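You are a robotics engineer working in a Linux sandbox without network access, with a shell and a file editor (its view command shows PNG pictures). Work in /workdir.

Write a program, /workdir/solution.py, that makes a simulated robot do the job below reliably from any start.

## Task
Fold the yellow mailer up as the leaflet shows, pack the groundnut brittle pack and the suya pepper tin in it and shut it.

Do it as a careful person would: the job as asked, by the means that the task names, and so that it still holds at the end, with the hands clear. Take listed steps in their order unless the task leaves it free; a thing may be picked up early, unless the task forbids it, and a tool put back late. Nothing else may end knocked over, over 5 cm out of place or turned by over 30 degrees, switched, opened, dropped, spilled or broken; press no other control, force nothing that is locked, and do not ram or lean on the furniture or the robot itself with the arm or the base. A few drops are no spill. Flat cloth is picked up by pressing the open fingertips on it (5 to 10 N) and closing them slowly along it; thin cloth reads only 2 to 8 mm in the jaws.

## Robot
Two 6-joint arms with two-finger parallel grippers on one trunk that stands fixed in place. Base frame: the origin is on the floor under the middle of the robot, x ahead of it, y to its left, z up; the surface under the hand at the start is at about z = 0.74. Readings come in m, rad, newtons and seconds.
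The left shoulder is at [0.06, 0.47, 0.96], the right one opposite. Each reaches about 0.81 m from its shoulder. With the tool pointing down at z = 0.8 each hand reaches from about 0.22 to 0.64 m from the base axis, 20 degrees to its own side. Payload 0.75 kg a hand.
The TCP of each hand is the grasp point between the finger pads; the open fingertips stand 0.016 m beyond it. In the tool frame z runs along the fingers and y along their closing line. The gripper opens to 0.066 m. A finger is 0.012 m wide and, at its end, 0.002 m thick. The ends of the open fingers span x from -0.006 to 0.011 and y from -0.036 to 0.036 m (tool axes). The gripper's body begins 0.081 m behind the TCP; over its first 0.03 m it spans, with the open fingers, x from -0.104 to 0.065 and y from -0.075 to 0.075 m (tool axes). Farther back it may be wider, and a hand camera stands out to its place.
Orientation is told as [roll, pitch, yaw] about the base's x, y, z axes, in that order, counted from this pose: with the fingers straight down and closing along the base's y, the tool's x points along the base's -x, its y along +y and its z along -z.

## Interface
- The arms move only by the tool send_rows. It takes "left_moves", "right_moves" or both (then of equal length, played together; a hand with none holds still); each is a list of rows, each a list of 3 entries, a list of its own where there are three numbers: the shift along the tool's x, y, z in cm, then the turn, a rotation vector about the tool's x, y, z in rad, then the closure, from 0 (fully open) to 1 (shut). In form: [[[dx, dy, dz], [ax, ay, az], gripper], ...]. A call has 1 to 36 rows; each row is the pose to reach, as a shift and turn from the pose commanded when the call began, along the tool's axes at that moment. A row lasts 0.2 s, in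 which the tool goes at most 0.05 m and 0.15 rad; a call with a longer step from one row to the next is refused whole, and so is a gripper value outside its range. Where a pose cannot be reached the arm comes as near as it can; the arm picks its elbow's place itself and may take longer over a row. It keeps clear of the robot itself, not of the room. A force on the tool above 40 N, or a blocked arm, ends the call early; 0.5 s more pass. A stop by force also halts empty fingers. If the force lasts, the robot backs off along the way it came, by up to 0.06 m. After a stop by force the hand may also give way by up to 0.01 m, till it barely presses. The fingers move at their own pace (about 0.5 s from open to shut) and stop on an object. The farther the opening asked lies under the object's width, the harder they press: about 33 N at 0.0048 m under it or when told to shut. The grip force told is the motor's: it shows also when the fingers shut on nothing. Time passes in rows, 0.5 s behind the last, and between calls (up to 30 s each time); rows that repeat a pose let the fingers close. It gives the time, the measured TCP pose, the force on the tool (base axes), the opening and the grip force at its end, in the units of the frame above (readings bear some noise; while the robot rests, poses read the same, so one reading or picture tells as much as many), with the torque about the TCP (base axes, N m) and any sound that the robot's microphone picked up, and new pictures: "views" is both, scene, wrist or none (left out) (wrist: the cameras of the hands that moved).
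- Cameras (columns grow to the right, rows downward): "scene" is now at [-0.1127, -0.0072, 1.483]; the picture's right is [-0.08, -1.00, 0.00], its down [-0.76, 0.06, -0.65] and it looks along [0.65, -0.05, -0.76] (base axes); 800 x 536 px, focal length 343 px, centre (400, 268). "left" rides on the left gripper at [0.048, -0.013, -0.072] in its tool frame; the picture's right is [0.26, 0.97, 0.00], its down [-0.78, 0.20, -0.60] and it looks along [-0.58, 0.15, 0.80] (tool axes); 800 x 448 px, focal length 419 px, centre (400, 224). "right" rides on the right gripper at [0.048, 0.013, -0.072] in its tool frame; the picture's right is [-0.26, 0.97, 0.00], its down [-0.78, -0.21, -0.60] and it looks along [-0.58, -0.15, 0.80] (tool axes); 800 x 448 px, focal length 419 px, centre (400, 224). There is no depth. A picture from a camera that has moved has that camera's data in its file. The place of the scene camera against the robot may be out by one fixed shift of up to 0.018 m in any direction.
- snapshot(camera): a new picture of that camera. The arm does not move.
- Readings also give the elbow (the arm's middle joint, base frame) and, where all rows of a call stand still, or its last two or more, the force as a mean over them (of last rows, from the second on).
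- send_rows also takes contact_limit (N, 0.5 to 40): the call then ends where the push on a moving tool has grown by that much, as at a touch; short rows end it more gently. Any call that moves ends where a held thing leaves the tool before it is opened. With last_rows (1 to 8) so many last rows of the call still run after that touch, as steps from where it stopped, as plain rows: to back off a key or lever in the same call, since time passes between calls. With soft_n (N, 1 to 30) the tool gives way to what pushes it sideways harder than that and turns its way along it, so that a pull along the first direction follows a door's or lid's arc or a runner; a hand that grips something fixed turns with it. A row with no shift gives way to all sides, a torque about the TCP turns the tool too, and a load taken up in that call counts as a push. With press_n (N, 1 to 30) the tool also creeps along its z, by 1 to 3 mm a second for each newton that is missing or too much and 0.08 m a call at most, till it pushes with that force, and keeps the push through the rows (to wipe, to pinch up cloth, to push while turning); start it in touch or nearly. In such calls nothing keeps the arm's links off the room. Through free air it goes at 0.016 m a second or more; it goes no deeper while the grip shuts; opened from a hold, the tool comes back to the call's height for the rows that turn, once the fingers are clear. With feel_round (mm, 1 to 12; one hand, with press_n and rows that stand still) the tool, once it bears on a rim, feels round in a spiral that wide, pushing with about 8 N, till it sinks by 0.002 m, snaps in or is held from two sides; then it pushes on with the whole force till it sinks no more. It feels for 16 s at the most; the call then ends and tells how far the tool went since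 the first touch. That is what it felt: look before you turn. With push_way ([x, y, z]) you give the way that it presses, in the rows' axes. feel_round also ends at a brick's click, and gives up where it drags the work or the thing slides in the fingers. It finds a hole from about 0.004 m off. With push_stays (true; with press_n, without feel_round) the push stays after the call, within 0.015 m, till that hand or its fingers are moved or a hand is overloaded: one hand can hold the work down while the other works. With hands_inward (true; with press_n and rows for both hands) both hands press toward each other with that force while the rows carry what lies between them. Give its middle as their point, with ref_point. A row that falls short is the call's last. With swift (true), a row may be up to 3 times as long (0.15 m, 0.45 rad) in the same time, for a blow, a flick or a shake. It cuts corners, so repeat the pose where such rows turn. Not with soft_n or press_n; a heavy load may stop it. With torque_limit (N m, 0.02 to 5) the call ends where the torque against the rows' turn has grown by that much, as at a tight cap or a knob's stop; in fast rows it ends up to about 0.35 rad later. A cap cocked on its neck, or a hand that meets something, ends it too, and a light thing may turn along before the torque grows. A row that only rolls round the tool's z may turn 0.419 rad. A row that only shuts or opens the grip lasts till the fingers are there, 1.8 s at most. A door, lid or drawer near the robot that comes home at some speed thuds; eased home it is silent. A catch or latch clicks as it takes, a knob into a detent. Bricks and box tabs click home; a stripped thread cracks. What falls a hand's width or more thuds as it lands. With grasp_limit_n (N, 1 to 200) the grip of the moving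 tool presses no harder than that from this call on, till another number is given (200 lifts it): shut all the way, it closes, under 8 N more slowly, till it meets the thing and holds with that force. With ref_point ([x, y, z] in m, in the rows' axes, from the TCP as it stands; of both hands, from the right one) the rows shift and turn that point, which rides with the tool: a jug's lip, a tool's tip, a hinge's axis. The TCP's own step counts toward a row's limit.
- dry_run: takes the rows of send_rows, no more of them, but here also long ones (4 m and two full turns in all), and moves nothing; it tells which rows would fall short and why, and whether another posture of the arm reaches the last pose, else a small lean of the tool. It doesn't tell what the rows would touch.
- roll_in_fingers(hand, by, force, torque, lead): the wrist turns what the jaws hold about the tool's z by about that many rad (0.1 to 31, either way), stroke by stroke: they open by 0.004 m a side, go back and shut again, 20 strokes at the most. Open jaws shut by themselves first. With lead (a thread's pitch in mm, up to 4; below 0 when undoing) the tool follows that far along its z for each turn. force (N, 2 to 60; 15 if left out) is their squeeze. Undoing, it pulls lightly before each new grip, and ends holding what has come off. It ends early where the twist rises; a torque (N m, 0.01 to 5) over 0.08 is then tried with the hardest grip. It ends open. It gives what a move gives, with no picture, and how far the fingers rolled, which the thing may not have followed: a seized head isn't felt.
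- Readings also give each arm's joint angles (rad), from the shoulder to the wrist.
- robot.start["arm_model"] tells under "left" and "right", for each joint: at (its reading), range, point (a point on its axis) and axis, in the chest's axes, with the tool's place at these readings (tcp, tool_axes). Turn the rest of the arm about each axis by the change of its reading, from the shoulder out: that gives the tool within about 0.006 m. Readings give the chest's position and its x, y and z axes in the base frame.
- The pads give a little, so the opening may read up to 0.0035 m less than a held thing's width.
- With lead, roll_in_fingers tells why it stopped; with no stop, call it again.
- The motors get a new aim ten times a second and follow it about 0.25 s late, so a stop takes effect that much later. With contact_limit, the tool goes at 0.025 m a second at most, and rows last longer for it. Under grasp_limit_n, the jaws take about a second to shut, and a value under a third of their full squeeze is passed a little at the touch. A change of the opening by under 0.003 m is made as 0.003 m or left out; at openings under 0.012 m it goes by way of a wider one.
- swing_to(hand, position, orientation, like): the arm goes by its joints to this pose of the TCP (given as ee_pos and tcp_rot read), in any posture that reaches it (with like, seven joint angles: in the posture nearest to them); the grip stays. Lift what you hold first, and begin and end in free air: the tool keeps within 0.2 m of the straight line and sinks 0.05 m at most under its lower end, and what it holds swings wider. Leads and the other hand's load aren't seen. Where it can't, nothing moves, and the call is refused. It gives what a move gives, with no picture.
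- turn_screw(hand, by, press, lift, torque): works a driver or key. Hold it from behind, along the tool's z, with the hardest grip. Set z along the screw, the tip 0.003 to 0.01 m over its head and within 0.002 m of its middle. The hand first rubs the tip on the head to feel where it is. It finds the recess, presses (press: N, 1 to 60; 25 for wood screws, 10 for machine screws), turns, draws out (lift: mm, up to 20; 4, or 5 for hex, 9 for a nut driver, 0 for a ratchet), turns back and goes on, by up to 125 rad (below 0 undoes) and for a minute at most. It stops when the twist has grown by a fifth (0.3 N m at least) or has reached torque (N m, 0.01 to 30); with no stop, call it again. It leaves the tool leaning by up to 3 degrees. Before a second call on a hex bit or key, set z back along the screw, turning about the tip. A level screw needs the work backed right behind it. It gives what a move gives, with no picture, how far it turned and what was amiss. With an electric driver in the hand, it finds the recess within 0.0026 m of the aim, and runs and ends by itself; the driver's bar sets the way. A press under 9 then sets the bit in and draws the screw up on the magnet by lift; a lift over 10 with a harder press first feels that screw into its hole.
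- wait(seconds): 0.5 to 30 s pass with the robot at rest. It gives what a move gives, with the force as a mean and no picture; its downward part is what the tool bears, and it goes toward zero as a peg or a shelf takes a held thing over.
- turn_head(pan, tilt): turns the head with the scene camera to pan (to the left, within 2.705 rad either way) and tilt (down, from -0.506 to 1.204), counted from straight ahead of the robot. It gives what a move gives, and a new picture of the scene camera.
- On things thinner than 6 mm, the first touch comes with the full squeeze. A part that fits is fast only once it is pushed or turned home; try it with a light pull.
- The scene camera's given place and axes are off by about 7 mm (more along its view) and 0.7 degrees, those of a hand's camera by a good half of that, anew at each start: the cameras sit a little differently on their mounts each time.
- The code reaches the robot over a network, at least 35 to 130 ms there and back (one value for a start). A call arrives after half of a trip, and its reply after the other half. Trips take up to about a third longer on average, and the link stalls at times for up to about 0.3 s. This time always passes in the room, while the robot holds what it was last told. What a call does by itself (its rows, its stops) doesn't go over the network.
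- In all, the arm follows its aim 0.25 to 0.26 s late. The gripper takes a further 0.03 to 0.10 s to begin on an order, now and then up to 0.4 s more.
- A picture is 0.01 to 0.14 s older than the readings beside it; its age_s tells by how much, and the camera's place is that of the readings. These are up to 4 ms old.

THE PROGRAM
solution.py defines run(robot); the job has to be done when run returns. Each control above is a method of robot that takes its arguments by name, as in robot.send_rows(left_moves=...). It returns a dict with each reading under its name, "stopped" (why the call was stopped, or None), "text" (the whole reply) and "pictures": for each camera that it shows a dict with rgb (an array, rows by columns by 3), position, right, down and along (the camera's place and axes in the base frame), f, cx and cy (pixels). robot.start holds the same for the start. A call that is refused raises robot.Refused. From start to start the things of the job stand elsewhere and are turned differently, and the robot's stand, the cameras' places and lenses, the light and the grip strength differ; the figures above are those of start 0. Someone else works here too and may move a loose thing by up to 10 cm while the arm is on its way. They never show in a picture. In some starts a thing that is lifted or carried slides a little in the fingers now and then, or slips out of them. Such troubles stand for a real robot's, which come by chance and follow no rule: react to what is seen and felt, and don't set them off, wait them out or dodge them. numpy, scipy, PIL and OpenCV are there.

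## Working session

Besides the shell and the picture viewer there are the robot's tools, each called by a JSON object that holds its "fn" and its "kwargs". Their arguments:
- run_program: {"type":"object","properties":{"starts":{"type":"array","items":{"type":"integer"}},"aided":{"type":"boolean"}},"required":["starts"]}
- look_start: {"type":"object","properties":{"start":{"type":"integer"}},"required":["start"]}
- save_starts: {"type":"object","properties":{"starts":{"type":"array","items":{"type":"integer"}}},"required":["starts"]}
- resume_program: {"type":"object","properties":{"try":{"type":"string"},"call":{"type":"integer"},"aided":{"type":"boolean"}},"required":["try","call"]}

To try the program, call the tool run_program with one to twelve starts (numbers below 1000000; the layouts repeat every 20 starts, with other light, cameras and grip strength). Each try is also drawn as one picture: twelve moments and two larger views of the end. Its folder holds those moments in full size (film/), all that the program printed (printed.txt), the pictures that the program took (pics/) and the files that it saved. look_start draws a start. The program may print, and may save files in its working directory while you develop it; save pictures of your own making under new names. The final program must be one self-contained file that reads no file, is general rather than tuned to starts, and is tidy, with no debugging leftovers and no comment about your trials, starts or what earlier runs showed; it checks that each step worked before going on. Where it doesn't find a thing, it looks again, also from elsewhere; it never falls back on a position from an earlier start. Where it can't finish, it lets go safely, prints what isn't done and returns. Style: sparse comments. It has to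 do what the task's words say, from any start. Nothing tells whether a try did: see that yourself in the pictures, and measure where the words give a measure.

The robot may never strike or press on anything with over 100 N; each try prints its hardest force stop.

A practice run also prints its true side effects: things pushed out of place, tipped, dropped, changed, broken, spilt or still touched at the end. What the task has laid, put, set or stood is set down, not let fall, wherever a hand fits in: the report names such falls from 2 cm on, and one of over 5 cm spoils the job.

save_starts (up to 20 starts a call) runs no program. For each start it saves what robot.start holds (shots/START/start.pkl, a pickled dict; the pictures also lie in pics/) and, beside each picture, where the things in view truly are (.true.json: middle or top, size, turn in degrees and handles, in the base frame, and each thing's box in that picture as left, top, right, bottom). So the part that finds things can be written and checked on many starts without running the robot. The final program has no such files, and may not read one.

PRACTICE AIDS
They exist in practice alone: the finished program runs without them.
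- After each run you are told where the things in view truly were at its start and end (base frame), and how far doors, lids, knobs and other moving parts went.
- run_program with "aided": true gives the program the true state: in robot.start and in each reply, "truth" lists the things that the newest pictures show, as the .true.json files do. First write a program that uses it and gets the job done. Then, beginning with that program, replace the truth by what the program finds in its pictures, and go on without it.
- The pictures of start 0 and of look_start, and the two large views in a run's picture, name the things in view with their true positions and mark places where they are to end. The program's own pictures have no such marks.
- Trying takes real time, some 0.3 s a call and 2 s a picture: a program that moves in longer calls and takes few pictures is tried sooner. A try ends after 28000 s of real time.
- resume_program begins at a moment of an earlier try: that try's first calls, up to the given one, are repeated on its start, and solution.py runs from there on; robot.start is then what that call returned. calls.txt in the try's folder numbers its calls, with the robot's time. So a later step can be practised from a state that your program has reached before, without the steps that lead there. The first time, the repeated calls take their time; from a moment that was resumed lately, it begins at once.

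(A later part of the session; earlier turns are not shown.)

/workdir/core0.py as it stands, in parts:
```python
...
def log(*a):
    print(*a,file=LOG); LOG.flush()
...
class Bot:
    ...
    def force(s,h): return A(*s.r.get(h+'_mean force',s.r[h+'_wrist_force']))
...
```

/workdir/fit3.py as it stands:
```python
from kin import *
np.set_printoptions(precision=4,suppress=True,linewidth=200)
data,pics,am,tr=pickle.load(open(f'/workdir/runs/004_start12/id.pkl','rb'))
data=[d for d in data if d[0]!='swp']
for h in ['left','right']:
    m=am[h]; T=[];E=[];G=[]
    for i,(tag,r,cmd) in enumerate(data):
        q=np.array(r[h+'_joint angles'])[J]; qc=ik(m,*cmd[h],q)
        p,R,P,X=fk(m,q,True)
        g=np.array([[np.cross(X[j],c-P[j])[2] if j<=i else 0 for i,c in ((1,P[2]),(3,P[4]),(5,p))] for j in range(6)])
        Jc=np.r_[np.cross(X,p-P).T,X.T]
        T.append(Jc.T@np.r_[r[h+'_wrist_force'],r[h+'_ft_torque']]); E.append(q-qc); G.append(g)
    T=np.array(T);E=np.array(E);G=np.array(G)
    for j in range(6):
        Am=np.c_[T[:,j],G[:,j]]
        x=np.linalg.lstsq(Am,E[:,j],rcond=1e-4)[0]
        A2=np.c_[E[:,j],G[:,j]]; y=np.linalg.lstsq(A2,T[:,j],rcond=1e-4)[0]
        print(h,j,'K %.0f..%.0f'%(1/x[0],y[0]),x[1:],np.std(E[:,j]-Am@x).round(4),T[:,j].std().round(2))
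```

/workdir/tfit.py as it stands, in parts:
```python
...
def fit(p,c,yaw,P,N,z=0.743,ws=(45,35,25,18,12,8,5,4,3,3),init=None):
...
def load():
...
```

```bash
cd /workdir && python3 -c "
import pickle,numpy as np
np.set_printoptions(precision=0,suppress=True,linewidth=200)
for i in range(20):
    d=pickle.load(open(f'shots/{i}/start.pkl','rb'))
    print(i,d['chest position'],d['head pan, tilt'],np.array(d['pictures']['scene']['position'])*1000,round(d['pictures']['scene']['f']),np.array(d['left_ee_pos'])*1000,np.array(d['right_ee_pos'])*1000)
print(d.keys()); p=d['pictures']['scene']; print({k:v for k,v in p.items() if k!='rgb'})
"; cat runs/008_start15/printed.txt | head -20; head -5 runs/008_start15/calls.txt | cut -c1-200
```

```text
0 [-0.0, -0.0001, 0.9601] [-0.077, 0.862] [-113.   -7. 1483.] 343 [ 287.   20. 1067.] [ 347. -233. 1030.]
1 [0.0002, 0.0002, 0.96] [-0.127, 1.121] [-135.   -9. 1461.] 313 [463. 338. 969.] [ 345.  -70. 1000.]
2 [0.0, -0.0, 0.9602] [-0.258, 1.0] [-126.  -22. 1471.] 343 [339.  96. 979.] [ 320. -149. 1058.]
3 [-0.0001, -0.0001, 0.96] [0.112, 0.977] [-122.   10. 1473.] 338 [398. 123. 970.] [ 452. -291. 1002.]
4 [-0.0001, 0.0001, 0.96] [0.143, 0.986] [-123.   12. 1472.] 387 [ 339.  244. 1063.] [ 366. -666. 1064.]
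5 [-0.0002, 0.0002, 0.96] [0.038, 0.901] [-115.    4. 1480.] 366 [ 281.   64. 1045.] [ 425. -342.  986.]
6 [-0.0002, -0.0, 0.96] [0.045, 1.065] [-129.    4. 1466.] 349 [ 321.  147. 1023.] [ 369. -194.  979.]
7 [0.0002, -0.0001, 0.96] [-0.091, 1.004] [-124.   -8. 1470.] 381 [ 343.  239. 1047.] [ 367. -665. 1067.]
8 [0.0002, -0.0001, 0.96] [0.23, 1.07] [-131.   18. 1465.] 370 [ 383.  288. 1054.] [ 363. -666.  990.]
9 [-0.0001, -0.0002, 0.96] [0.003, 0.972] [-121.    0. 1473.] 368 [ 376.  249. 1006.] [ 381. -638. 1040.]
10 [-0.0001, 0.0001, 0.96] [-0.204, 0.867] [-115.  -19. 1483.] 299 [ 349.   44. 1006.] [ 347. -232. 1070.]
11 [0.0001, -0.0001, 0.9598] [-0.04, 0.918] [-117.   -4. 1478.] 307 [ 385.  233. 1028.] [ 350.  -39. 1016.]
12 [-0.0001, 0.0, 0.9601] [-0.148, 1.035] [-127.  -12. 1468.] 367 [390. 147. 966.] [ 334. -111.  987.]
13 [0.0, 0.0001, 0.9599] [-0.024, 0.824] [-110.   -2. 1487.] 341 [ 283.   56. 1042.] [ 455. -335.  996.]
14 [0.0001, -0.0001, 0.9598] [-0.244, 0.892] [-117.  -22. 1480.] 326 [351.  27. 968.] [ 427. -331. 1024.]
15 [0.0, -0.0001, 0.96] [-0.215, 0.82] [-112.  -21. 1487.] 336 [ 285.   42. 1040.] [ 350. -227. 1051.]
16 [0.0001, -0.0, 0.9601] [-0.201, 1.019] [-126.  -16. 1469.] 395 [ 269.  104. 1070.] [ 390. -147.  974.]
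17 [0.0, -0.0001, 0.9599] [0.173, 1.112] [-134.   13. 1462.] 319 [ 341.   92. 1042.] [ 354. -222. 1024.]
18 [-0.0, 0.0, 0.9602] [0.124, 1.047] [-128.   10. 1467.] 350 [ 324.  139. 1015.] [ 348. -231. 1050.]
19 [0.0001, -0.0001, 0.96] [-0.183, 0.92] [-118.  -16. 1478.] 335 [349.  44. 964.] [ 418. -259. 1002.]
dict_keys(['stopped', 'text', 'clock', 'left_ee_pos', 'left_tcp_rot', 'left_wrist_force', 'left_ft_torque', 'left_gripper_width', 'left_gripper_force', 'left_joint angles', 'left_elbow', 'right_ee_pos', 'right_tcp_rot', 'right_wrist_force', 'right_ft_torque', 'right_gripper_width', 'right_gripper_force', 'right_joint angles', 'right_elbow', 'chest position', 'chest axes', 'head pan, tilt', 'pictures', 'arm_model'])
{'position': array([-0., -0.,  1.]), 'right': array([-0., -1.,  0.]), 'down': array([-1.,  0., -1.]), 'along': array([ 1., -0., -1.]), 'f': 335.3, 'cx': 400.0, 'cy': 268.0, 'age_s': 0.093}
1 1.5 s swing_to
2 3.6 s swing_to
3 7.6 s send_rows
4 8.6 s send_rows
5 9.8 s send_rows
```

```bash
mkdir -p /workdir/src /workdir/old && cd /workdir && mv core0.py fit1.py fit2.py fit3.py fit4.py lib0.py cal1.py old/ 2>/dev/null; cat > src/a_core.py <<'E'
"""Folds the mailer, packs the tin and the pack, and shuts it. Lengths are in mm, angles in degrees unless said."""
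import cv2
import numpy as np
from scipy.ndimage import map_coordinates
from scipy.optimize import least_squares
from scipy.spatial.transform import Rotation

TABLE = 740.0
CARD = 3.0
JOINTS = [0, 1, 3, 4, 5, 6]
DOWN = np.diag([-1.0, 1.0, -1.0])
X, Y, Z = np.eye(3)


class Failed(Exception):
    pass


def vec(*a):
    return np.array(a, float)


def unit(v):
    return np.asarray(v, float) / np.linalg.norm(v)


def rotm(v):
    return cv2.Rodrigues(np.asarray(v, float))[0]


def rotv(R):
    return Rotation.from_matrix(R).as_rotvec()


def turn(axis, degrees):
    return rotm(np.radians(degrees) * unit(axis))


def sin(degrees):
    return np.sin(np.radians(degrees))


def cos(degrees):
    return np.cos(np.radians(degrees))


def nearest_rotation(M):
    u, _, v = np.linalg.svd(np.array(M, float))
    return u @ v


def axes(z, y):
    """Tool orientation with the fingers along z and their closing line as near to y as that allows."""
    z = unit(z)
    y = unit(y - z * np.dot(y, z))
    return np.column_stack([np.cross(y, z), y, z])


# ---------------------------------------------------------------- arms

TIP = vec(3, 0, 16)
OPEN_WIDTH = 66.0


class Arm:
    """One arm: its kinematics, its calibration and what it was last told."""

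    def __init__(self, name, start):
        model = start["arm_model"][name]
        chest = vec(0, 0, start["chest position"][2]) * 1000
        self.name = name
        self.side = 1 if name == "left" else -1
        self.at = vec(*model["at"])[JOINTS]
        self.limits = np.array(model["range"])[JOINTS]
        self.points = np.array(model["point"])[JOINTS] * 1000 + chest
        self.axes = np.array([unit(a) for a in np.array(model["axis"])[JOINTS]])
        self.tool = vec(*model["tcp"]) * 1000 + chest, nearest_rotation(np.array(model["tool_axes"]).T)
        self.offset = np.zeros(6)
        self.point = TIP
        self.grip = 0.0
        self.lean = np.zeros(6)
        self.read(start)
        self.give_way()
        cam = start["pictures"][name]
        p, R = self.told
        self.mount = (nearest_rotation([cam["right"], cam["down"], cam["along"]]) @ R,
                      R.T @ (vec(*cam["position"]) * 1000 - p))

    def read(self, reply):
        self.joints = vec(*reply[self.name + "_joint angles"])[JOINTS]
        self.reading = (vec(*reply[self.name + "_ee_pos"]) * 1000,
                        Rotation.from_euler("xyz", reply[self.name + "_tcp_rot"]).as_matrix() @ DOWN)
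        self.width = reply[self.name + "_gripper_width"] * 1000

    def give_way(self):
        """After a stop the robot takes the measured pose as the commanded one."""
        self.told = self.reading
        self.q = self.joints + self.offset
        self.load = np.zeros(3)

    def chain(self, q):
        R, t, points, spins = np.eye(3), np.zeros(3), [], []
        for axis, point, angle in zip(self.axes, self.points, q - self.at):
            points.append(R @ point + t)
            spins.append(R @ axis)
            Q = rotm(axis * angle)
            R, t = R @ Q, R @ (point - Q @ point) + t
        return R @ self.tool[0] + t, R @ self.tool[1], np.array(points), np.array(spins)

    def solve(self, p, R, q):
        q = np.array(q, float)
        for _ in range(40):
            p1, R1, points, spins = self.chain(q)
            miss = np.r_[p - p1, 200 * rotv(R @ R1.T)]
            if np.abs(miss).max() < 0.02:
                break
            J = np.r_[np.cross(spins, p1 - points).T, 200 * spins.T]
            step = np.linalg.solve(J.T @ J + np.eye(6), J.T @ miss)
            q += step * min(1, 0.4 / np.abs(step).max())
        return q

    def pose(self, q=None):
        """Where the working point and the tool are at these true joint angles (as measured, if left out)."""
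        p, R = self.chain(self.joints + self.offset if q is None else q)[:2]
        return p + R @ self.point, R

    @property
    def aim(self):
        return self.pose(self.q)

    def camera(self, joints):
        p, R = self.chain(joints + self.offset)[:2]
        return self.mount[0] @ R.T, p + R @ self.mount[1]

    def order(self, q, load):
        """The pose to command so that the soft joints come to q and press with the given force."""
        p, R, points, spins = self.chain(q)
        lever = lambda j, c: np.cross(spins[j], c - points[j])[2] / 1000
        play = vec(.002, .003 + .025 * abs(lever(1, points[4])), .008, .003, .0035, .003)
        sag = -vec(0, .042 * lever(1, points[4]), .033 * lever(2, points[4]), .05 * lever(3, p), .012 * lever(4, p), 0)
        self.lean = np.clip(self.lean + (q - self.q) / (0.25 * play), -1, 1)
        self.q, self.load = q, load
        torque = np.cross(spins, p + R @ self.point - points) @ load / 1000
        return self.chain(q - self.offset + play * self.lean - sag + torque / STIFFNESS)[:2]


STIFFNESS = vec(80, 400, 300, 25, 60, 20)


class To:
    """A waypoint; what is left out stays as it was."""

    def __init__(self, p=None, R=None, grip=None, load=None):
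        self.values = p, R, grip, load


class Rig:
    """Both arms and the calls that move them."""

    def __init__(self, robot):
        self.robot = robot
        self.left, self.right = self.arms = Arm("left", robot.start), Arm("right", robot.start)
        self.reply = robot.start

    def take(self, reply):
        self.reply = reply
        for arm in self.arms:
            arm.read(reply)
        return reply

    def swing(self, arm, p, R):
        q = arm.solve(p - R @ arm.point, R, arm.q)
        told = arm.chain(q - arm.offset)[:2]
        self.take(self.robot.swing_to(hand=arm.name, position=(told[0] / 1000).tolist(),
                                      orientation=Rotation.from_matrix(told[1] @ DOWN).as_euler("xyz").tolist()))
        arm.told, arm.q, arm.lean = told, q, np.zeros(6)
        LOG.note(self, "swing", [arm])  #DBG

    def move(self, paths, step=25.0, swivel=6.5, rest=0, views="none", **options):
        """Leads the arms together through their waypoints. Tells whether they got through without a stop."""
        rows = {arm: [] for arm in paths}
        now = {arm: (*arm.aim, arm.grip, arm.load) for arm in paths}
        for i in range(max(map(len, paths.values()))):
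            goal = {arm: tuple(old if new is None else new for old, new in zip(now[arm], path[i].values))
                    if i < len(path) else now[arm] for arm, path in paths.items()}
            spin = {arm: rotv(goal[arm][1] @ now[arm][1].T) for arm in paths}
            count = 1
            for arm in paths:
                angle = np.linalg.norm(spin[arm])
                way = np.linalg.norm(goal[arm][0] - now[arm][0]) + angle * np.linalg.norm(arm.point)
                way += np.linalg.norm(goal[arm][3] - now[arm][3]) * 2
                count = max(count, int(np.ceil(max(way / step, np.degrees(angle) / swivel) - 1e-3)))
            for arm in paths:
                for f in np.arange(1, count + 1) / count:
                    p, grip, load = (now[arm][k] + f * (goal[arm][k] - now[arm][k]) for k in (0, 2, 3))
                    R = rotm(spin[arm] * f) @ now[arm][1]
                    q = arm.solve(p - R @ arm.point, R, arm.q)
                    LOG.reach(arm, q, p, R)  #DBG
                    rows[arm].append((*arm.order(q, load), float(np.clip(grip, 0, 1))))
            now = goal
        total = 0
        for arm in paths:
            rows[arm] += rows[arm][-1:] * rest
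            total = len(rows[arm])
        for first in range(0, total, 36):
            moves = {}
            for arm in paths:
                p0, R0 = arm.told
                moves[arm.name + "_moves"] = [[(R0.T @ (p - p0) / 10).tolist(), rotv(R0.T @ R).tolist(), grip]
                                              for p, R, grip in rows[arm][first:first + 36]]
                *arm.told, arm.grip = rows[arm][first:first + 36][-1]
            if first + 36 >= total and views != "none":
                options["views"] = views
            self.take(self.robot.send_rows(**moves, **options))
            if self.reply["stopped"]:
                for arm in self.arms:
                    arm.give_way()
                LOG.note(self, "move", list(paths))  #DBG
                return False
            LOG.note(self, "move", list(paths))  #DBG
        return True

    def go(self, arm, *waypoints, **options):
        return self.move({arm: waypoints}, **options)


E
cat > src/b_vision.py <<'E'
# ---------------------------------------------------------------- pictures

class View:
    """A picture and the pose of its camera: R turns base axes into camera axes, t is its place."""

    def __init__(self, picture, pose=None):
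        self.rgb = picture["rgb"]
        self.f = picture["f"]
        self.centre = vec(picture["cx"], picture["cy"]) - 0.5
        self.R, self.t = pose or (nearest_rotation([picture["right"], picture["down"], picture["along"]]),
                                  vec(*picture["position"]) * 1000)
        self.soft = cv2.GaussianBlur(self.rgb.astype(np.float32), (0, 0), 0.7)
        self.yellow = self.soft[..., 1] - self.soft[..., 2]

    def project(self, points, pose=None):
        R, t = pose or (self.R, self.t)
        c = (points - t) @ R.T
        return c[..., :2] / np.maximum(c[..., 2:], 1) * self.f + self.centre

    def depth(self, points):
        return (points - self.t) @ self.R[2]

    def inside(self, pixels, margin=4):
        high, wide = self.yellow.shape
        return (pixels.min(-1) > margin) & (pixels[..., 0] < wide - 1 - margin) & (pixels[..., 1] < high - 1 - margin)

    def on_plane(self, pixels, z):
        rays = np.c_[(np.atleast_2d(pixels) - self.centre) / self.f, np.ones(len(np.atleast_2d(pixels)))] @ self.R
        return self.t + rays * ((z - self.t[2]) / rays[:, 2:])

    def across(self, points, along, outward):
        """Pixels of edge points, and the unit directions that cross the edges outward there."""
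        pixels = self.project(points)
        tangent = self.project(points + along) - pixels
        normal = tangent[:, ::-1] * [1, -1] / (np.linalg.norm(tangent, axis=1, keepdims=True) + 1e-9)
        return pixels, normal * np.sign(((self.project(points + outward) - pixels) * normal).sum(1, keepdims=True))


def find_drops(image, pixels, normals, reach, cap=np.inf, blind=None):
    """Along each normal, the offset in pixels and the height of the best drop in the image."""
    s = np.arange(-reach - 1, reach + 1.1, 0.5)
    where = (pixels[:, None] + normals[:, None] * s[:, None])[..., ::-1].transpose(2, 0, 1)
    profile = map_coordinates(image, where, order=1, mode="nearest")
    drop, s = profile[:, :-4] - profile[:, 4:], s[2:-2]
    if blind is not None:
        drop *= 1 - map_coordinates(blind, where, order=0, mode="nearest")[:, 2:-2]
    k = np.clip(np.argmax(np.minimum(drop, cap) * (1 - 0.3 * np.abs(s) / reach), 1), 1, len(s) - 2)
    a, b, c = (drop[np.arange(len(k)), k + i] for i in (-1, 0, 1))
    return s[k] + 0.5 * np.clip(0.5 * (a - c) / np.minimum(a - 2 * b + c, -1e-6), -1, 1), b


def shifted(pose, d):
    return pose[0] @ rotm(-d[3:]), pose[1] + d[:3]


def difference(pose, origin):
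    return np.r_[pose[1] - origin[1], rotv(pose[0].T @ origin[0])]


def pull_camera(view, points, targets, normals, usable, scale, origin, stiffness):
    """Moves the camera so that the points fall on their target edges. Gives the misses and the information matrix."""
    steps = np.diag([.01] * 3 + [1e-5] * 3)
    for _ in range(3):
        pixels = view.project(points)
        miss = ((targets - pixels) * normals).sum(1)
        J = np.array([((view.project(points, shifted((view.R, view.t), d)) - pixels) * normals).sum(1) / d.sum()
                      for d in steps]).T
        weight = usable / (1 + (miss / scale) ** 2) ** 2
        info = J.T @ (J * weight[:, None])
        d = np.linalg.solve(info + np.diag(stiffness),
                            J.T @ (weight * miss) - stiffness * difference((view.R, view.t), origin))
        view.R, view.t = shifted((view.R, view.t), d)
    return ((targets - view.project(points)) * normals).sum(1), info


FINGER_EDGES = np.array([[[-1.56, 0.03, 16], [-18.98, 4.73, -34]],
                         [[-2.1, 0.01, 16], [6.5, 0.08, 16]],
                         [[8.24, 2.25, 16], [16.56, 18.94, -24]]])


def find_mount(pictures, mount, width):
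    """The hand camera's pose on its gripper, from the outline of the open fingers."""
    view = View(dict(pictures[0], rgb=np.max([p["rgb"] for p in pictures], 0)), mount)
    red = view.soft[..., 0]
    points, along, outward = [], [], []
    for side in (1, -1):
        for a, b in (FINGER_EDGES + [0, width / 2, 0]) * [1, side, 1]:
            for f in np.linspace(.08, .9, 12):
                points.append(a + f * (b - a))
                along.append(unit(b - a))
                outward.append(unit(points[-1] - [2, side * (width / 2 + 2), -5]))
    points, along, outward = np.array(points), np.array(along), np.array(outward)
    for reach in (45, 30, 20, 12, 8, 5, 4, 4):
        pixels, normals = view.across(points, along, outward)
        offset, drop = find_drops(-np.log(red + 25) if reach > 4 else -red / 60, pixels, normals, reach)
        usable = (drop > 0.2) & view.inside(pixels, 6)
        miss, _ = pull_camera(view, points, pixels + normals * offset[:, None], normals, usable, max(1, reach / 3), mount,
                              max(reach ** 2 / 8, 1) / vec(4, 4, 4, .007, .007, .007) ** 2)
    return (view.R, view.t), (usable & (np.abs(miss) < 2)).mean()


# ---------------------------------------------------------------- the flat blank

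# The right half, seen from above: x to the right from the middle of the base, y toward the lid.
OUTLINE = np.array([
    (0, -112.5), (8.1, -114.8), (10.5, -123.4), (95, -123.6), (95, -121.6), (123.5, -119.8), (148.8, -106), (149, -65.8),
    (144.2, -61.8), (144, -60.4), (163.3, -60.5), (163.2, -56.5), (232.5, -53.5), (232.7, -41), (235.8, -39), (235.8, -22),
    (232.5, -20), (232.5, 20), (235.8, 22), (235.8, 39), (232.5, 41), (232.4, 53.6), (163.3, 56.8), (163.3, 60.8),
    (144, 60.8), (143.9, 62.1), (148.7, 66.1), (148.8, 106.2), (123.8, 120.1), (94.9, 122), (92.7, 127.3), (98.5, 128.9),
    (110.8, 135.8), (122.8, 147.4), (133.4, 161.1), (142, 175), (142.1, 212.1), (87.3, 231.5), (87.1, 238.4), (82, 238.4),
    (81.9, 280), (77.5, 287.7), (72.5, 293.2), (62.8, 296.8), (0, 296.8)])
BLANK = np.r_[OUTLINE, OUTLINE[-2:0:-1] * [-1, 1]]
SLOT = np.array([(88.6, 18.8), (88.6, 43.4), (93, 43.4), (93, 18.8)])
SLOTS = [(SLOT * [sx, sy])[::sx * sy] for sx in (1, -1) for sy in (1, -1)]


def edge_samples(polygon, spacing=3.0):
    points, along = [], []
    for a, b in zip(polygon, np.roll(polygon, -1, 0)):
        length = np.linalg.norm(b - a)
        count = int((length - 3) / spacing)
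        for f in (np.arange(count) + 0.5) / max(count, 1):
            points.append(a + unit(b - a) * (1.5 + f * (length - 3)))
            along.append(unit(b - a))
    return np.array(points).reshape(-1, 2), np.array(along).reshape(-1, 2)


class Place:
    """Where the mailer's base lies on the table."""

    def __init__(self, x, y, yaw):
        self.values = vec(x, y, yaw)
        self.origin, self.R = vec(x, y, TABLE), turn(Z, yaw)

    def at(self, *p):
        return self.origin + self.R @ vec(*p)

    def points(self, local):
        return self.origin + np.asarray(local, float) @ self.R.T

    def local(self, p):
        return (p - self.origin) @ self.R


def search_blank(view):
    """The rough place of the flat blank, by sliding its outline over the picture as seen from above."""
    cell = 4.0
    xs, ys = np.arange(-100, 1000, cell), np.arange(-640, 640, cell)
    grid = np.stack([*np.meshgrid(xs, ys), np.full((len(ys), len(xs)), TABLE + CARD)], -1)
    pixels = view.project(grid).astype(np.float32)
    soft = cv2.remap(view.soft, pixels[..., 0], pixels[..., 1], cv2.INTER_LINEAR)
    yellow = soft[..., 1] - soft[..., 2]
    middle = (np.abs(grid[..., 0] - 400) < 250) & (np.abs(grid[..., 1]) < 300)
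    level = np.percentile(yellow[middle], 92)
    colourless = soft.max(2) - soft.min(2) < 0.2 * level
    evidence = np.where(yellow > 0.6 * level, 1, np.where(colourless, 0, -1)).astype(np.float32)
    best = (0, None)
    for yaw in range(-180, 180, 3):
        shape = np.zeros((171, 171), np.float32)
        cv2.fillPoly(shape, [np.int32(BLANK @ turn(Z, yaw)[:2, :2].T / cell * 16 + 85 * 16)], 1, shift=4)
        _, score, _, (i, j) = cv2.minMaxLoc(cv2.filter2D(evidence, -1, shape, borderType=cv2.BORDER_CONSTANT))
        if score / shape.sum() > best[0]:
            best = score / shape.sum(), Place(xs[i], ys[j], yaw)
    return best


def fit_blank(view, place, reaches):
    """Corrects the view's camera pose by the blank's edges. Gives the information matrix, and how many edge points fit."""
    samples = [edge_samples(polygon) for polygon in [BLANK] + SLOTS]
    flat, along = (np.vstack([s[k] for s in samples]) for k in (0, 1))
    outer = np.arange(len(flat)) < len(samples[0][0])
    points = place.points(np.c_[flat, np.full(len(flat), CARD)])
    along = np.c_[along, np.zeros(len(flat))] @ place.R.T
    level = np.percentile(view.yellow, 98)
    dark = (view.soft.max(2) < 0.42 * level + 10).astype(np.uint8)
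    dark = cv2.dilate(cv2.morphologyEx(dark, cv2.MORPH_OPEN, np.ones((9, 9))), np.ones((9, 9)))
    origin = view.R, view.t
    for reach in reaches:
        coarse = reach > 8
        pixels, normals = view.across(points, along, np.cross(along, Z))
        offset, drop = find_drops(view.yellow, pixels, normals, reach, 0.3 * level if coarse else np.inf, dark)
        usable = (view.depth(points) > 30) & view.inside(pixels) & (drop > 0.15 * level) & (outer | (not coarse))
        miss, info = pull_camera(view, points, pixels + normals * offset[:, None], normals, usable, max(0.6, reach / 4),
                                 origin, (reach ** 2 / 4 if coarse else 0.1) / vec(10, 10, 10, .05, .05, .05) ** 2)
    return info, (usable & (np.abs(miss) < 1)).sum()


def whitener(info, floor):
    return np.linalg.cholesky(np.linalg.inv(np.linalg.inv(info / 2 + 1e-6 * np.eye(6)) + np.diag(floor ** 2))).T


def calibrate(shots, mounts, place):
    """Finds joint offsets, camera mounts and the blank's place from hand pictures (arm, joints, view, place, info)."""
    arms = list(mounts)
    floor = vec(1, 1, 1, .0025, .0025, .0025)
    weights = [whitener(shot[4], floor) for shot in shots]
    spread = np.tile(np.r_[.008, .008, .012, .03, .03, .04, .7, .7, .7, .006, .006, .006], len(arms))

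    def apply(x):
        for arm, part in zip(arms, (x[3:] * spread).reshape(-1, 12)):
            arm.offset, arm.mount = part[:6], shifted(mounts[arm], part[6:])
        return Place(*(place.values + x[:3]))

    def misses(x):
        now = apply(x)
        out = []
        for (arm, joints, view, then, _), weight in zip(shots, weights):
            R, t = arm.camera(joints)
            back = then.R @ now.R.T
            out.append(weight @ difference((R @ back.T, then.origin + back @ (t - now.origin)), (view.R, view.t)))
        return np.array(out)

    x, trust = np.zeros(3 + len(spread)), np.ones(len(shots))
    for _ in range(3):
        x = least_squares(lambda v: np.r_[(misses(v) * trust[:, None]).ravel(), v[:3] / [12, 12, 2], v[3:]], x,
                          max_nfev=5).x
        size = np.linalg.norm(misses(x), axis=1)
        trust = 1 / (1 + (size / 6) ** 2)
    return apply(x), size


E
cat > src/dbg.py <<'E'
import pickle, base64
SHORT={'front wall':'F','back wall':'B','lid':'lid','tuck flap':'tuck','left front ear':'lfe','right front ear':'rfe','left back ear':'lbe','right back ear':'rbe','left outer wall':'lo','left wall top':'lt','left inner wall':'li','right outer wall':'ro','right wall top':'rt','right inner wall':'ri','left lid wing':'lw','right lid wing':'rw'}
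class Log:
    def __init__(s): s.f=None; s.place=None; s.n=0; s.tag=''; s.T={}; s.last=''; s.warn=set(); s.rec=[]
    def __call__(s,*a):
        if s.f is None: s.f=open('log.txt','w')
        print(*a,file=s.f); s.f.flush()
    def truth(s,r):
        for t in r.get('truth',[]) or []: s.T[t['name']]=t
        T=s.T; o=''
        if 'yellow mailer' in T:
            m=T['yellow mailer']; o+='M(%d %d %d)y%d t%d '%(*[round(v*1000) for v in m['centre']],m['yaw'],m['tilt'])
        for k,v in SHORT.items():
            if 'yellow mailer '+k in T and abs(T['yellow mailer '+k]['now'])>0.6: o+='%s=%d '%(v,T['yellow mailer '+k]['now'])
        if o==s.last: return ''
        s.last=o; return '# '+o
    def reach(s,arm,q,p,R):
        e=np.linalg.norm(arm.pose(q)[0]-p)
        if e>1 or (q<arm.limits[:,0]+.03).any() or (q>arm.limits[:,1]-.05).any() or q[2]<0.3: s.warn.add('REACH %s %.0f %s'%(arm.name,e,np.round(q,1)))
    def note(s,rig,tag,arms):
        s.n+=1; r=rig.reply; f=lambda v:' '.join('%.0f'%x for x in v)
        t='%d %s '%(s.n,s.tag or tag); s.tag=''
        B=s.place.R if s.place else np.eye(3); c=s.place.origin if s.place else 0
        for a in arms:
            p=a.pose()[0]; t+='|%s p(%s) e(%s) F(%s) w%.0f '%(a.name[0].upper(),f((p-c)@B),f((p-a.aim[0])@B),f(vec(*r[a.name+'_wrist_force'])@B),a.width)
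        if r.get('stopped'): t+='STOP '+str(r['stopped'])[:90]
        ex=[l for l in r['text'].split('\n') if not l.startswith(('left_','right_','clock','chest','head','left joints','right joints','stop'))]
        if s.warn: t+=' '+sorted(s.warn)[-1]; s.warn=set()
        s(t,' '.join(ex)[:200],s.truth(r))
    def true_place(s):
        m=s.T['yellow mailer']; return Place(m['centre'][0]*1000,m['centre'][1]*1000,m['yaw'])
LOG=Log()
np.set_printoptions(precision=2,suppress=True,linewidth=200)


E
cat > tcal.py <<'E'
import os,time
exec(''.join(open('src/'+f).read() for f in ('a_core.py','dbg.py','b_vision.py')))
for i in range(0,20):
    d=pickle.load(open(f'shots/{i}/start.pkl','rb')); import json
    T={t['name']:t for t in json.load(open(f'shots/{i}/pics/000_scene.true.json'))['things']}['yellow mailer']
    t0=time.time(); v=View(d['pictures']['scene']); sc,pl=search_blank(v); print(i,round(sc,2),pl.values-[T['centre'][0]*1000,T['centre'][1]*1000,T['yaw']],round(time.time()-t0,2),end=' ')
    print(fit_blank(v,pl,(6,4,3,2))[1],[round(find_mount([d['pictures'][h]],Arm(h,d).mount,66)[1],2) for h in ('left','right')])
E
python3 tcal.py
```

```text
0 0.92 [ 0. -6.  1.] 0.55 423 [np.float64(1.0), np.float64(1.0)]
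1 0.9 [  5. -11.   1.] 0.51 439 [np.float64(1.0), np.float64(1.0)]
2 0.87 [ -2. -20.   1.] 0.5 395 [np.float64(1.0), np.float64(1.0)]
3 0.88 [  0. -10.  -2.] 0.5 430 [np.float64(1.0), np.float64(1.0)]
4 0.76 [-9.  4. -1.] 0.51 383 [np.float64(1.0), np.float64(0.97)]
5 0.89 [-12.  -8.   1.] 0.49 523 [np.float64(0.99), np.float64(1.0)]
6 0.85 [ 7.  5. -1.] 0.51 407 [np.float64(1.0), np.float64(1.0)]
7 0.85 [  2. -15.   2.] 0.52 429 [np.float64(1.0), np.float64(0.99)]
8 0.91 [14. -2.  0.] 0.53 476 [np.float64(1.0), np.float64(0.79)]
9 0.92 [-2.  3.  0.] 0.53 516 [np.float64(1.0), np.float64(1.0)]
10 0.89 [-36. -15.   1.] 0.51 456 [np.float64(0.97), np.float64(1.0)]
11 0.86 [-10.  21.  -1.] 0.52 419 [np.float64(0.99), np.float64(1.0)]
12 0.81 [6. 8. 0.] 0.51 407 [np.float64(1.0), np.float64(1.0)]
13 0.9 [14.  3.  1.] 0.51 433 [np.float64(1.0), np.float64(0.94)]
14 0.91 [ 6. -5.  1.] 0.51 507 [np.float64(1.0), np.float64(0.99)]
15 0.92 [-10.   5.   0.] 0.52 432 [np.float64(1.0), np.float64(1.0)]
16 0.85 [-1. 26.  0.] 0.52 422 [np.float64(1.0), np.float64(0.97)]
17 0.96 [-1. -3. -1.] 0.5 490 [np.float64(0.26), np.float64(0.99)]
18 0.87 [-10.  -4.   0.] 0.49 446 [np.float64(1.0), np.float64(1.0)]
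19 0.93 [-13.   3.   0.] 0.49 489 [np.float64(1.0), np.float64(1.0)]
```

```bash
cd /workdir && cat >> src/dbg.py <<'E'
class Counted:
    def __init__(s,robot,n=0): s._r=robot; s.n=n; s.start=robot.start; s.Refused=robot.Refused
    def __getattr__(s,k):
        f=getattr(s._r,k)
        def g(**kw):
            r=f(**kw); s.n+=1; LOG.n=s.n-1; return r
        return g
def checkpoint(job,name):
    st={k:v for k,v in job.__dict__.items() if k not in('robot','reply')}
    pickle.dump((job.robot.n,st,LOG.T),open('state_%s.pkl'%name,'wb')); LOG('== checkpoint',name,'call',job.robot.n,'t',job.reply['clock'])
def restore(cls,robot,blob):
    n,st,T=pickle.loads(base64.b64decode(blob)); job=cls.__new__(cls); job.__dict__.update(st); job.robot=Counted(robot,n); job.reply=robot.start; LOG.T=T; LOG.place=job.box
    return job
import sys,types
def _reg():
    m=types.ModuleType('sol'); sys.modules['sol']=m
    for k,v in list(globals().items()):
        if isinstance(v,type) and k in ('Arm','Place','View','Job','Rig','Mailer','Good'): v.__module__='sol'; setattr(m,k,v)


E
cat > src/c_task.py <<'E'
# ---------------------------------------------------------------- the job

class Job(Rig):

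    def rest_pose(self, arm):
        return vec(330, 330 * arm.side, 930), turn(Z, -45 * arm.side) @ DOWN

    def scene(self):
        reply = self.robot.snapshot(camera="scene")
        LOG(self.robot.n, "snap", LOG.truth(reply))  #DBG
        return View(reply["pictures"]["scene"], self.head)

    def survey(self):
        """Finds the blank, and by it how the arms and the cameras truly stand."""
        for arm in self.arms:
            self.swing(arm, *self.rest_pose(arm))
        overview = View(self.take(self.robot.turn_head(pan=0.0, tilt=0.95))["pictures"]["scene"])
        score, place = search_blank(overview)
        LOG("blank", score, place.values)  #DBG
        taken = {arm: [] for arm in self.arms}
        middle = place.at(0, 40, 0)
        for x, y, z, yaw, inward, forward in ((-20, 200, 860, -60, 0, 0), (60, 170, 840, -110, 20, 10), (-30, 150, 830, -20, 20, -10),
                                              (110, 150, 850, -150, 15, 15), (0, 130, 820, -80, 40, 0), (-50, 140, 850, 15, 5, 0),
                                              (20, 120, 810, -125, 30, -10)):
            paths = {}
            for arm in self.arms:
                s = arm.side
                p = vec(0.5 * (middle[0] + 350) + x, 0.5 * middle[1] + s * y, z)
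                paths[arm] = [To(p, turn(X, -s * inward) @ turn(Y, -forward) @ turn(Z, s * yaw) @ DOWN)]
            self.move(paths, rest=1, views="wrist")
            for arm in self.arms:
                taken[arm].append((arm.joints, self.reply["pictures"][arm.name]))
        mounts = {}
        for arm in self.arms:
            arm.mount, quality = find_mount([picture for _, picture in taken[arm]], arm.mount, arm.width)
            mounts[arm] = arm.mount
            LOG("mount", quality, arm.mount[1])  #DBG
        guess = place
        for reaches in ((60, 45, 35, 25, 18, 12, 8, 5, 4, 3), (18, 12, 8, 5, 4, 3)):
            shots = []
            for arm in self.arms:
                for joints, picture in taken[arm]:
                    view = View(picture, arm.camera(joints))
                    info, count = fit_blank(view, place, reaches)
                    LOG(arm.name, count)  #DBG
                    if count > 60:
                        shots.append((arm, joints, view, place, info))
            place, sizes = calibrate(shots, mounts, guess)
            LOG("cal", place.values, sizes, [np.degrees(a.offset) for a in self.arms])  #DBG
        for arm in self.arms:
            arm.q = arm.q + arm.offset
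        fit_blank(overview, place, (16, 12, 8, 5, 3, 2))
        self.head = overview.R, overview.t
        self.box = place


E
cat > build.py <<'E'
import sys,glob,base64
# build.py expfile [run_prefix checkpoint]
src=''.join(open('src/'+f).read() for f in ('a_core.py','dbg.py','b_vision.py','c_task.py'))
e=open(sys.argv[1]).read(); blob=''
if len(sys.argv)>2:
    R=sorted(glob.glob('runs/'+sys.argv[2]+'*'))[-1]; b=open(f'{R}/state_{sys.argv[3]}.pkl','rb').read(); blob=base64.b64encode(b).decode()
    print(R,[l for l in open(R+'/log.txt') if l.startswith('== checkpoint '+sys.argv[3]+' ')])
open('solution.py','w').write(src+'_reg()\nBLOB=%r\n'%blob+e)
compile(open('solution.py').read(),'s','exec')
E
cat > e1.py <<'E'
def run(robot):
    j=Job(Counted(robot)); LOG.truth(robot.start)
    j.survey(); LOG.place=j.box; LOG('true',LOG.true_place().values)
    j.move({a:[To(*j.rest_pose(a))] for a in j.arms})
    checkpoint(j,'cal')
    a=j.right; data=[]
    for p,R in ((vec(330,-420,740),DOWN),(vec(260,-300,740),turn(X,20)@turn(Z,90)@DOWN)):
        j.go(a,To(p+30*Z,R,1.))
        j.go(a,To(p+6*Z),step=10,rest=1)
        j.go(a,To(p-2*Z),step=4,rest=1)
        j.go(a,To(p-6*Z),step=4,rest=1)
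        for d in ((0,0,-12),(0,0,-20),(8,0,-20),(16,0,-20),(0,0,-20),(-8,0,-20),(-16,0,-20),(0,0,-20),(0,8,-20),(0,16,-20),(0,0,-20),(0,-8,-20),(0,-16,-20),(0,0,-20),(0,0,-10),(0,0,-4),(0,0,0),(0,0,3)):
            j.go(a,To(p+vec(*d)),step=4,rest=2)
            data.append((d,a.joints,a.told,a.q,a.lean,a.offset,{k:v for k,v in j.reply.items() if k not in('pictures','truth')}))
        j.go(a,To(p+60*Z))
    pickle.dump(data,open('st.pkl','wb'))
E
python3 build.py e1.py
```

```text
(no output)
```

{"fn": "run_program", "kwargs": {"starts": [2], "aided": true}}

```text
start 2: the program ran to its end; ended at 99 s after 57 calls; force stops 28, the hardest at 66 N; side effects: none; picture: runs/009_start2/film.png
truly, at the start (base frame, m): yellow mailer middle [0.314, -0.02, 0.741], turned -76.0 degrees; groundnut brittle pack middle [0.414, -0.39, 0.749], turned -125.0 degrees; yellow mailer inside top [0.318, -0.019, 0.743], turned -76.0 degrees; suya pepper tin middle [0.368, 0.26, 0.749], turned 120.0 degrees; yellow mailer left back ear middle [0.372, 0.12, 0.741], turned to 0.0 degrees (shut 90.0, open 0.0); yellow mailer left outer wall middle [0.282, 0.107, 0.741], turned to -0.0 degrees (shut 90.0, open 0.0); yellow mailer left wall top middle [0.273, 0.142, 0.741], turned to 0.0 degrees (shut 90.0, open 0.0); yellow mailer back wall middle [0.403, 0.003, 0.741], turned to -0.0 degrees (shut 90.0, open 0.0); yellow mailer left inner wall middle [0.265, 0.176, 0.741], turned to 0.0 degrees (shut 90.0, open 0.0); yellow mailer left lid wing middle [0.463, 0.133, 0.741], turned to 0.0 degrees (shut 90.0, open 0.0); yellow mailer left front ear middle [0.197, 0.076, 0.741], turned to -0.0 degrees (shut 90.0, open 0.0); yellow mailer lid middle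 [0.49, 0.025, 0.741], turned to -0.0 degrees (shut 90.0, open 0.0); yellow mailer front wall middle [0.226, -0.042, 0.741], turned to 0.0 degrees (shut 90.0, open 0.0); yellow mailer right outer wall middle [0.347, -0.147, 0.741], turned to -0.0 degrees (shut 90.0, open 0.0); yellow mailer right wall top middle [0.355, -0.181, 0.741], turned to 0.0 degrees (shut 90.0, open 0.0); yellow mailer right front ear middle [0.257, -0.159, 0.741], turned to -0.0 degrees (shut 90.0, open 0.0)
truly, at the end (base frame, m): yellow mailer middle [0.314, -0.02, 0.741], turned -76.0 degrees; groundnut brittle pack middle [0.414, -0.39, 0.749], turned -125.0 degrees; yellow mailer inside top [0.318, -0.019, 0.743], turned -76.0 degrees; suya pepper tin middle [0.368, 0.26, 0.749], turned 120.0 degrees; yellow mailer right inner wall middle [0.364, -0.216, 0.741], turned to 0.0 degrees (shut 90.0, open 0.0); yellow mailer right front ear middle [0.257, -0.159, 0.741], turned to -0.0 degrees (shut 90.0, open 0.0); yellow mailer right wall top middle [0.355, -0.181, 0.741], turned to 0.0 degrees (shut 90.0, open 0.0); yellow mailer right outer wall middle [0.347, -0.147, 0.741], turned to -0.0 degrees (shut 90.0, open 0.0); yellow mailer left inner wall middle [0.265, 0.176, 0.741], turned to 0.0 degrees (shut 90.0, open 0.0); yellow mailer right back ear middle [0.432, -0.115, 0.741], turned to 0.0 degrees (shut 90.0, open 0.0); yellow mailer front wall middle [0.226, -0.042, 0.741], turned to 0.0 degrees (shut 90.0, open 0.0); yellow mailer left wall top middle [0.273, 0.142, 0.741], turned to 0.0 degrees (shut 90.0, open 0.0); yellow mailer left back ear middle [0.372, 0.12, 0.741], turned to 0.0 degrees (shut 90.0, open 0.0); yellow mailer left outer wall middle [0.282, 0.107, 0.741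], turned to -0.0 degrees (shut 90.0, open 0.0); yellow mailer left lid wing middle [0.463, 0.133, 0.741], turned to 0.0 degrees (shut 90.0, open 0.0); leaflet middle [0.663, 0.337, 0.873], turned -75.0 degrees
truly, parts that move: yellow mailer left back ear turns from 90 (shut) to 0 (open) degrees: 0 at the start, 0 to 0 on the way, 0 at the end; yellow mailer left outer wall turns from 90 (shut) to 0 (open) degrees: -0 at the start, -0 to -0 on the way, -0 at the end; yellow mailer left wall top turns from 90 (shut) to 0 (open) degrees: 0 at the start, 0 to 0 on the way, 0 at the end; yellow mailer back wall turns from 90 (shut) to 0 (open) degrees: -0 at the start, -0 to -0 on the way, -0 at the end; yellow mailer left inner wall turns from 90 (shut) to 0 (open) degrees: 0 at the start, 0 to 0 on the way, 0 at the end; yellow mailer left lid wing turns from 90 (shut) to 0 (open) degrees: 0 at the start, 0 to 0 on the way, 0 at the end; yellow mailer left front ear turns from 90 (shut) to 0 (open) degrees: -0 at the start, -0 to -0 on the way, -0 at the end; yellow mailer lid turns from 90 (shut) to 0 (open) degrees: -0 at the start, -0 to -0 on the way, -0 at the end
```

```bash
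cd /workdir && cut -c1-200 runs/009_start2/log.txt | grep -v '^left\|^right' | head -70
```

```text
1 swing |L p(329 330 924) e(-1 -0 -6) F(6 -3 0) w66   
2 swing |R p(329 -331 924) e(-1 -1 -6) F(6 4 0) w66   
blank 0.9090799 [316. -40. -75.]
4 move |L p(331 184 860) e(-1 -1 -0) F(-4 5 0) w66 |R p(333 -213 862) e(0 1 2) F(-4 -4 1) w66   
5 move |L p(411 155 839) e(-1 -0 -1) F(-5 4 2) w66 |R p(413 -186 841) e(1 -1 1) F(-5 -4 1) w66   
6 move |L p(322 135 830) e(-0 -0 0) F(3 -2 -1) w66 |R p(321 -164 830) e(-1 1 0) F(2 2 0) w66   
7 move |L p(463 135 849) e(0 0 -1) F(6 -5 -0) w66 |R p(462 -165 849) e(-0 -0 -1) F(0 1 4) w66   
8 move |L p(352 114 820) e(-1 -1 -0) F(6 -4 -3) w66 |R p(352 -144 821) e(0 1 1) F(6 4 -4) w66   
9 move |L p(303 125 849) e(0 0 -1) F(-5 7 0) w66 |R p(303 -154 850) e(1 1 0) F(-4 -5 -1) w66   
10 move |L p(372 104 810) e(-1 -1 0) F(-6 5 2) w66 |R p(373 -135 811) e(0 -0 1) F(-5 -3 1) w66   
mount 1.0 [ 51.65 -11.1  -73.61]
mount 1.0 [ 46.04  14.25 -72.24]
cal [314.97 -17.12 -75.93] [1.19 0.45 1.07 0.71 0.59 1.73 0.73 1.28 0.73 1.02 0.32 0.64 0.79 0.8 ] [array([ 0.74, -0.03,  0.11, -1.49, -1.06,  4.02]), array([-1.04,  0.19, -0.43,  3.84,  0.52,  2.91])
cal [314.97 -17.11 -75.93] [1.19 0.45 1.07 0.71 0.59 1.72 0.73 1.28 0.74 1.02 0.31 0.64 0.78 0.79] [array([ 0.74, -0.03,  0.12, -1.5 , -1.06,  4.02]), array([-1.04,  0.19, -0.43,  3.84,  0.52,  2.91])
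true [314. -20. -76.]
11 move |L p(-333 100 192) e(0 1 2) F(-0 0 -5) w66 |R p(308 -60 191) e(1 1 1) F(-0 0 -5) w66   
== checkpoint cal call 11 t 38.2
12 move |R p(397 -84 29) e(2 -0 -1) F(-1 1 3) w0   
13 move |R p(396 -84 5) e(2 -0 -1) F(0 1 4) w0   
14 move |R p(396 -84 0) e(2 -1 2) F(1 -0 14) w0   
15 move |R p(396 -84 0) e(2 -0 6) F(0 -8 34) w0   
16 move |R p(395 -84 0) e(0 0 0) F(-1 -1 3) w0 STOP stopped in row 2 (right hand): the force on the tool passed its limit at 60 N (the reading  
17 move |R p(395 -84 0) e(0 0 0) F(0 -1 5) w0 STOP stopped in row 4 (right hand): the force on the tool passed its limit at 50 N (the reading  
18 move |R p(395 -84 0) e(0 0 0) F(-0 1 6) w0 STOP stopped in row 4 (right hand): the force on the tool passed its limit at 50 N (the reading  
19 move |R p(395 -84 0) e(0 0 0) F(0 1 6) w0 STOP stopped in row 4 (right hand): the force on the tool passed its limit at 53 N (the reading  
20 move |R p(395 -83 0) e(0 0 0) F(-0 -1 6) w0 STOP stopped in row 4 (right hand): the force on the tool passed its limit at 54 N (the reading  
21 move |R p(395 -83 0) e(0 0 0) F(0 -1 2) w0 STOP stopped in row 5 (right hand): the force on the tool passed its limit at 55 N (the reading  
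22 move |R p(395 -84 1) e(0 0 0) F(0 -4 1) w0 STOP stopped in row 5 (right hand): the force on the tool passed its limit at 60 N (the reading  
23 move |R p(395 -84 0) e(0 0 0) F(0 -1 4) w0 STOP stopped in row 5 (right hand): the force on the tool passed its limit at 56 N (the reading  
24 move |R p(395 -84 1) e(0 0 0) F(-0 0 4) w0 STOP stopped in row 4 (right hand): the force on the tool passed its limit at 52 N (the reading  
25 move |R p(395 -84 0) e(0 0 0) F(-0 1 4) w0 STOP stopped in row 4 (right hand): the force on the tool passed its limit at 46 N (the reading  
26 move |R p(395 -84 0) e(0 0 0) F(-1 0 4) w0 STOP stopped in row 4 (right hand): the force on the tool passed its limit at 51 N (the reading  
27 move |R p(395 -83 0) e(0 0 0) F(-0 -1 4) w0 STOP stopped in row 4 (right hand): the force on the tool passed its limit at 50 N (the reading  
28 move |R p(395 -84 1) e(0 0 0) F(0 -2 5) w0 STOP stopped in row 5 (right hand): the force on the tool passed its limit at 49 N (the reading  
29 move |R p(395 -84 0) e(0 0 0) F(-1 -2 6) w0 STOP stopped in row 5 (right hand): the force on the tool passed its limit at 60 N (the reading  
30 move |R p(395 -83 1) e(0 0 0) F(0 -1 4) w0 STOP stopped in row 5 (right hand): the force on the tool passed its limit at 44 N (the reading  
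31 move |R p(395 -84 -0) e(0 -1 4) F(-0 -16 25) w0   
32 move |R p(395 -81 2) e(1 3 2) F(0 -1 -5) w0   
33 move |R p(395 -79 5) e(1 4 2) F(1 -1 -6) w0   
34 move |R p(396 -79 62) e(1 4 2) F(0 1 -4) w0   
35 move |R p(263 -120 31) e(2 2 1) F(1 -3 2) w0   
36 move |R p(262 -121 6) e(1 1 0) F(-0 -2 2) w0   
37 move |R p(262 -120 2) e(1 3 4) F(9 -17 28) w0   
38 move |R p(262 -121 2) e(0 0 0) F(-1 0 3) w0 STOP stopped in row 2 (right hand): the force on the tool passed its limit at 48 N (the reading  
39 move |R p(262 -118 2) e(0 0 0) F(0 -1 6) w2 STOP stopped in row 4 (right hand): the force on the tool passed its limit at 61 N (the reading  
40 move |R p(261 -121 2) e(0 0 0) F(0 -1 6) w0 STOP stopped in row 4 (right hand): the force on the tool passed its limit at 65 N (the reading  
41 move |R p(261 -119 2) e(0 0 0) F(0 -1 7) w3 STOP stopped in row 3 (right hand): the force on the tool passed its limit at 64 N (the reading  
42 move |R p(260 -123 2) e(0 0 0) F(-1 -3 5) w1 STOP stopped in row 3 (right hand): the force on the tool passed its limit at 56 N (the reading  
43 move |R p(260 -120 2) e(0 0 0) F(2 -4 10) w2 STOP stopped in row 4 (right hand): the force on the tool passed its limit at 63 N (the reading  
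44 move |R p(259 -123 2) e(-0 7 22) F(1 -4 6) w0  right hand out of reach, approached as far as the arm can: row 1 (row 1: the arm would meet the robot's body; short by 0.004 m and 0.0 rad) 
45 move |R p(259 -123 2) e(2 15 22) F(2 -4 5) w0  right hand out of reach, approached as far as the arm can: row 1 (row 1: the arm would meet the robot's body; short by 0.003 m and 0.017 rad) 
46 move |R p(260 -120 2) e(0 0 0) F(-1 1 -1) w0 STOP stopped in row 4 (right hand): the force on the tool passed its limit at 46 N (the reading  
47 move |R p(260 -119 2) e(0 0 0) F(0 -2 5) w2 STOP stopped in row 3 (right hand): the force on the tool passed its limit at 66 N (the reading  
48 move |R p(258 -124 2) e(0 0 0) F(0 -1 5) w1 STOP stopped in row 3 (right hand): the force on the tool passed its limit at 49 N (the reading  
49 move |R p(258 -123 2) e(0 0 0) F(1 -1 4) w3 STOP stopped in row 3 (right hand): the force on the tool passed its limit at 57 N (the reading  
50 move |R p(258 -124 3) e(0 0 0) F(0 2 3) w0 STOP stopped in row 3 (right hand): the force on the tool passed its limit at 56 N (the reading  
51 move |R p(258 -124 2) e(0 0 0) F(1 -2 7) w1 STOP stopped in row 3 (right hand): the arm was blocked (hand on something outside); the comman  
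52 move |R p(259 -122 3) e(0 0 0) F(0 -1 8) w4 STOP stopped in row 4 (right hand): the force on the tool passed its limit at 49 N (the reading  
53 move |R p(257 -127 3) e(0 0 0) F(1 -2 6) w0 STOP stopped in row 3 (right hand): the force on the tool passed its limit at 57 N (the reading  
54 move |R p(260 -120 3) e(-1 2 7) F(4 -10 16) w1   
55 move |R p(261 -119 5) e(0 4 5) F(-1 3 -5) w0   
56 move |R p(262 -121 7) e(1 2 4) F(0 4 -6) w0   
57 move |R p(262 -121 65) e(1 1 5) F(-1 -1 -5) w0   
```

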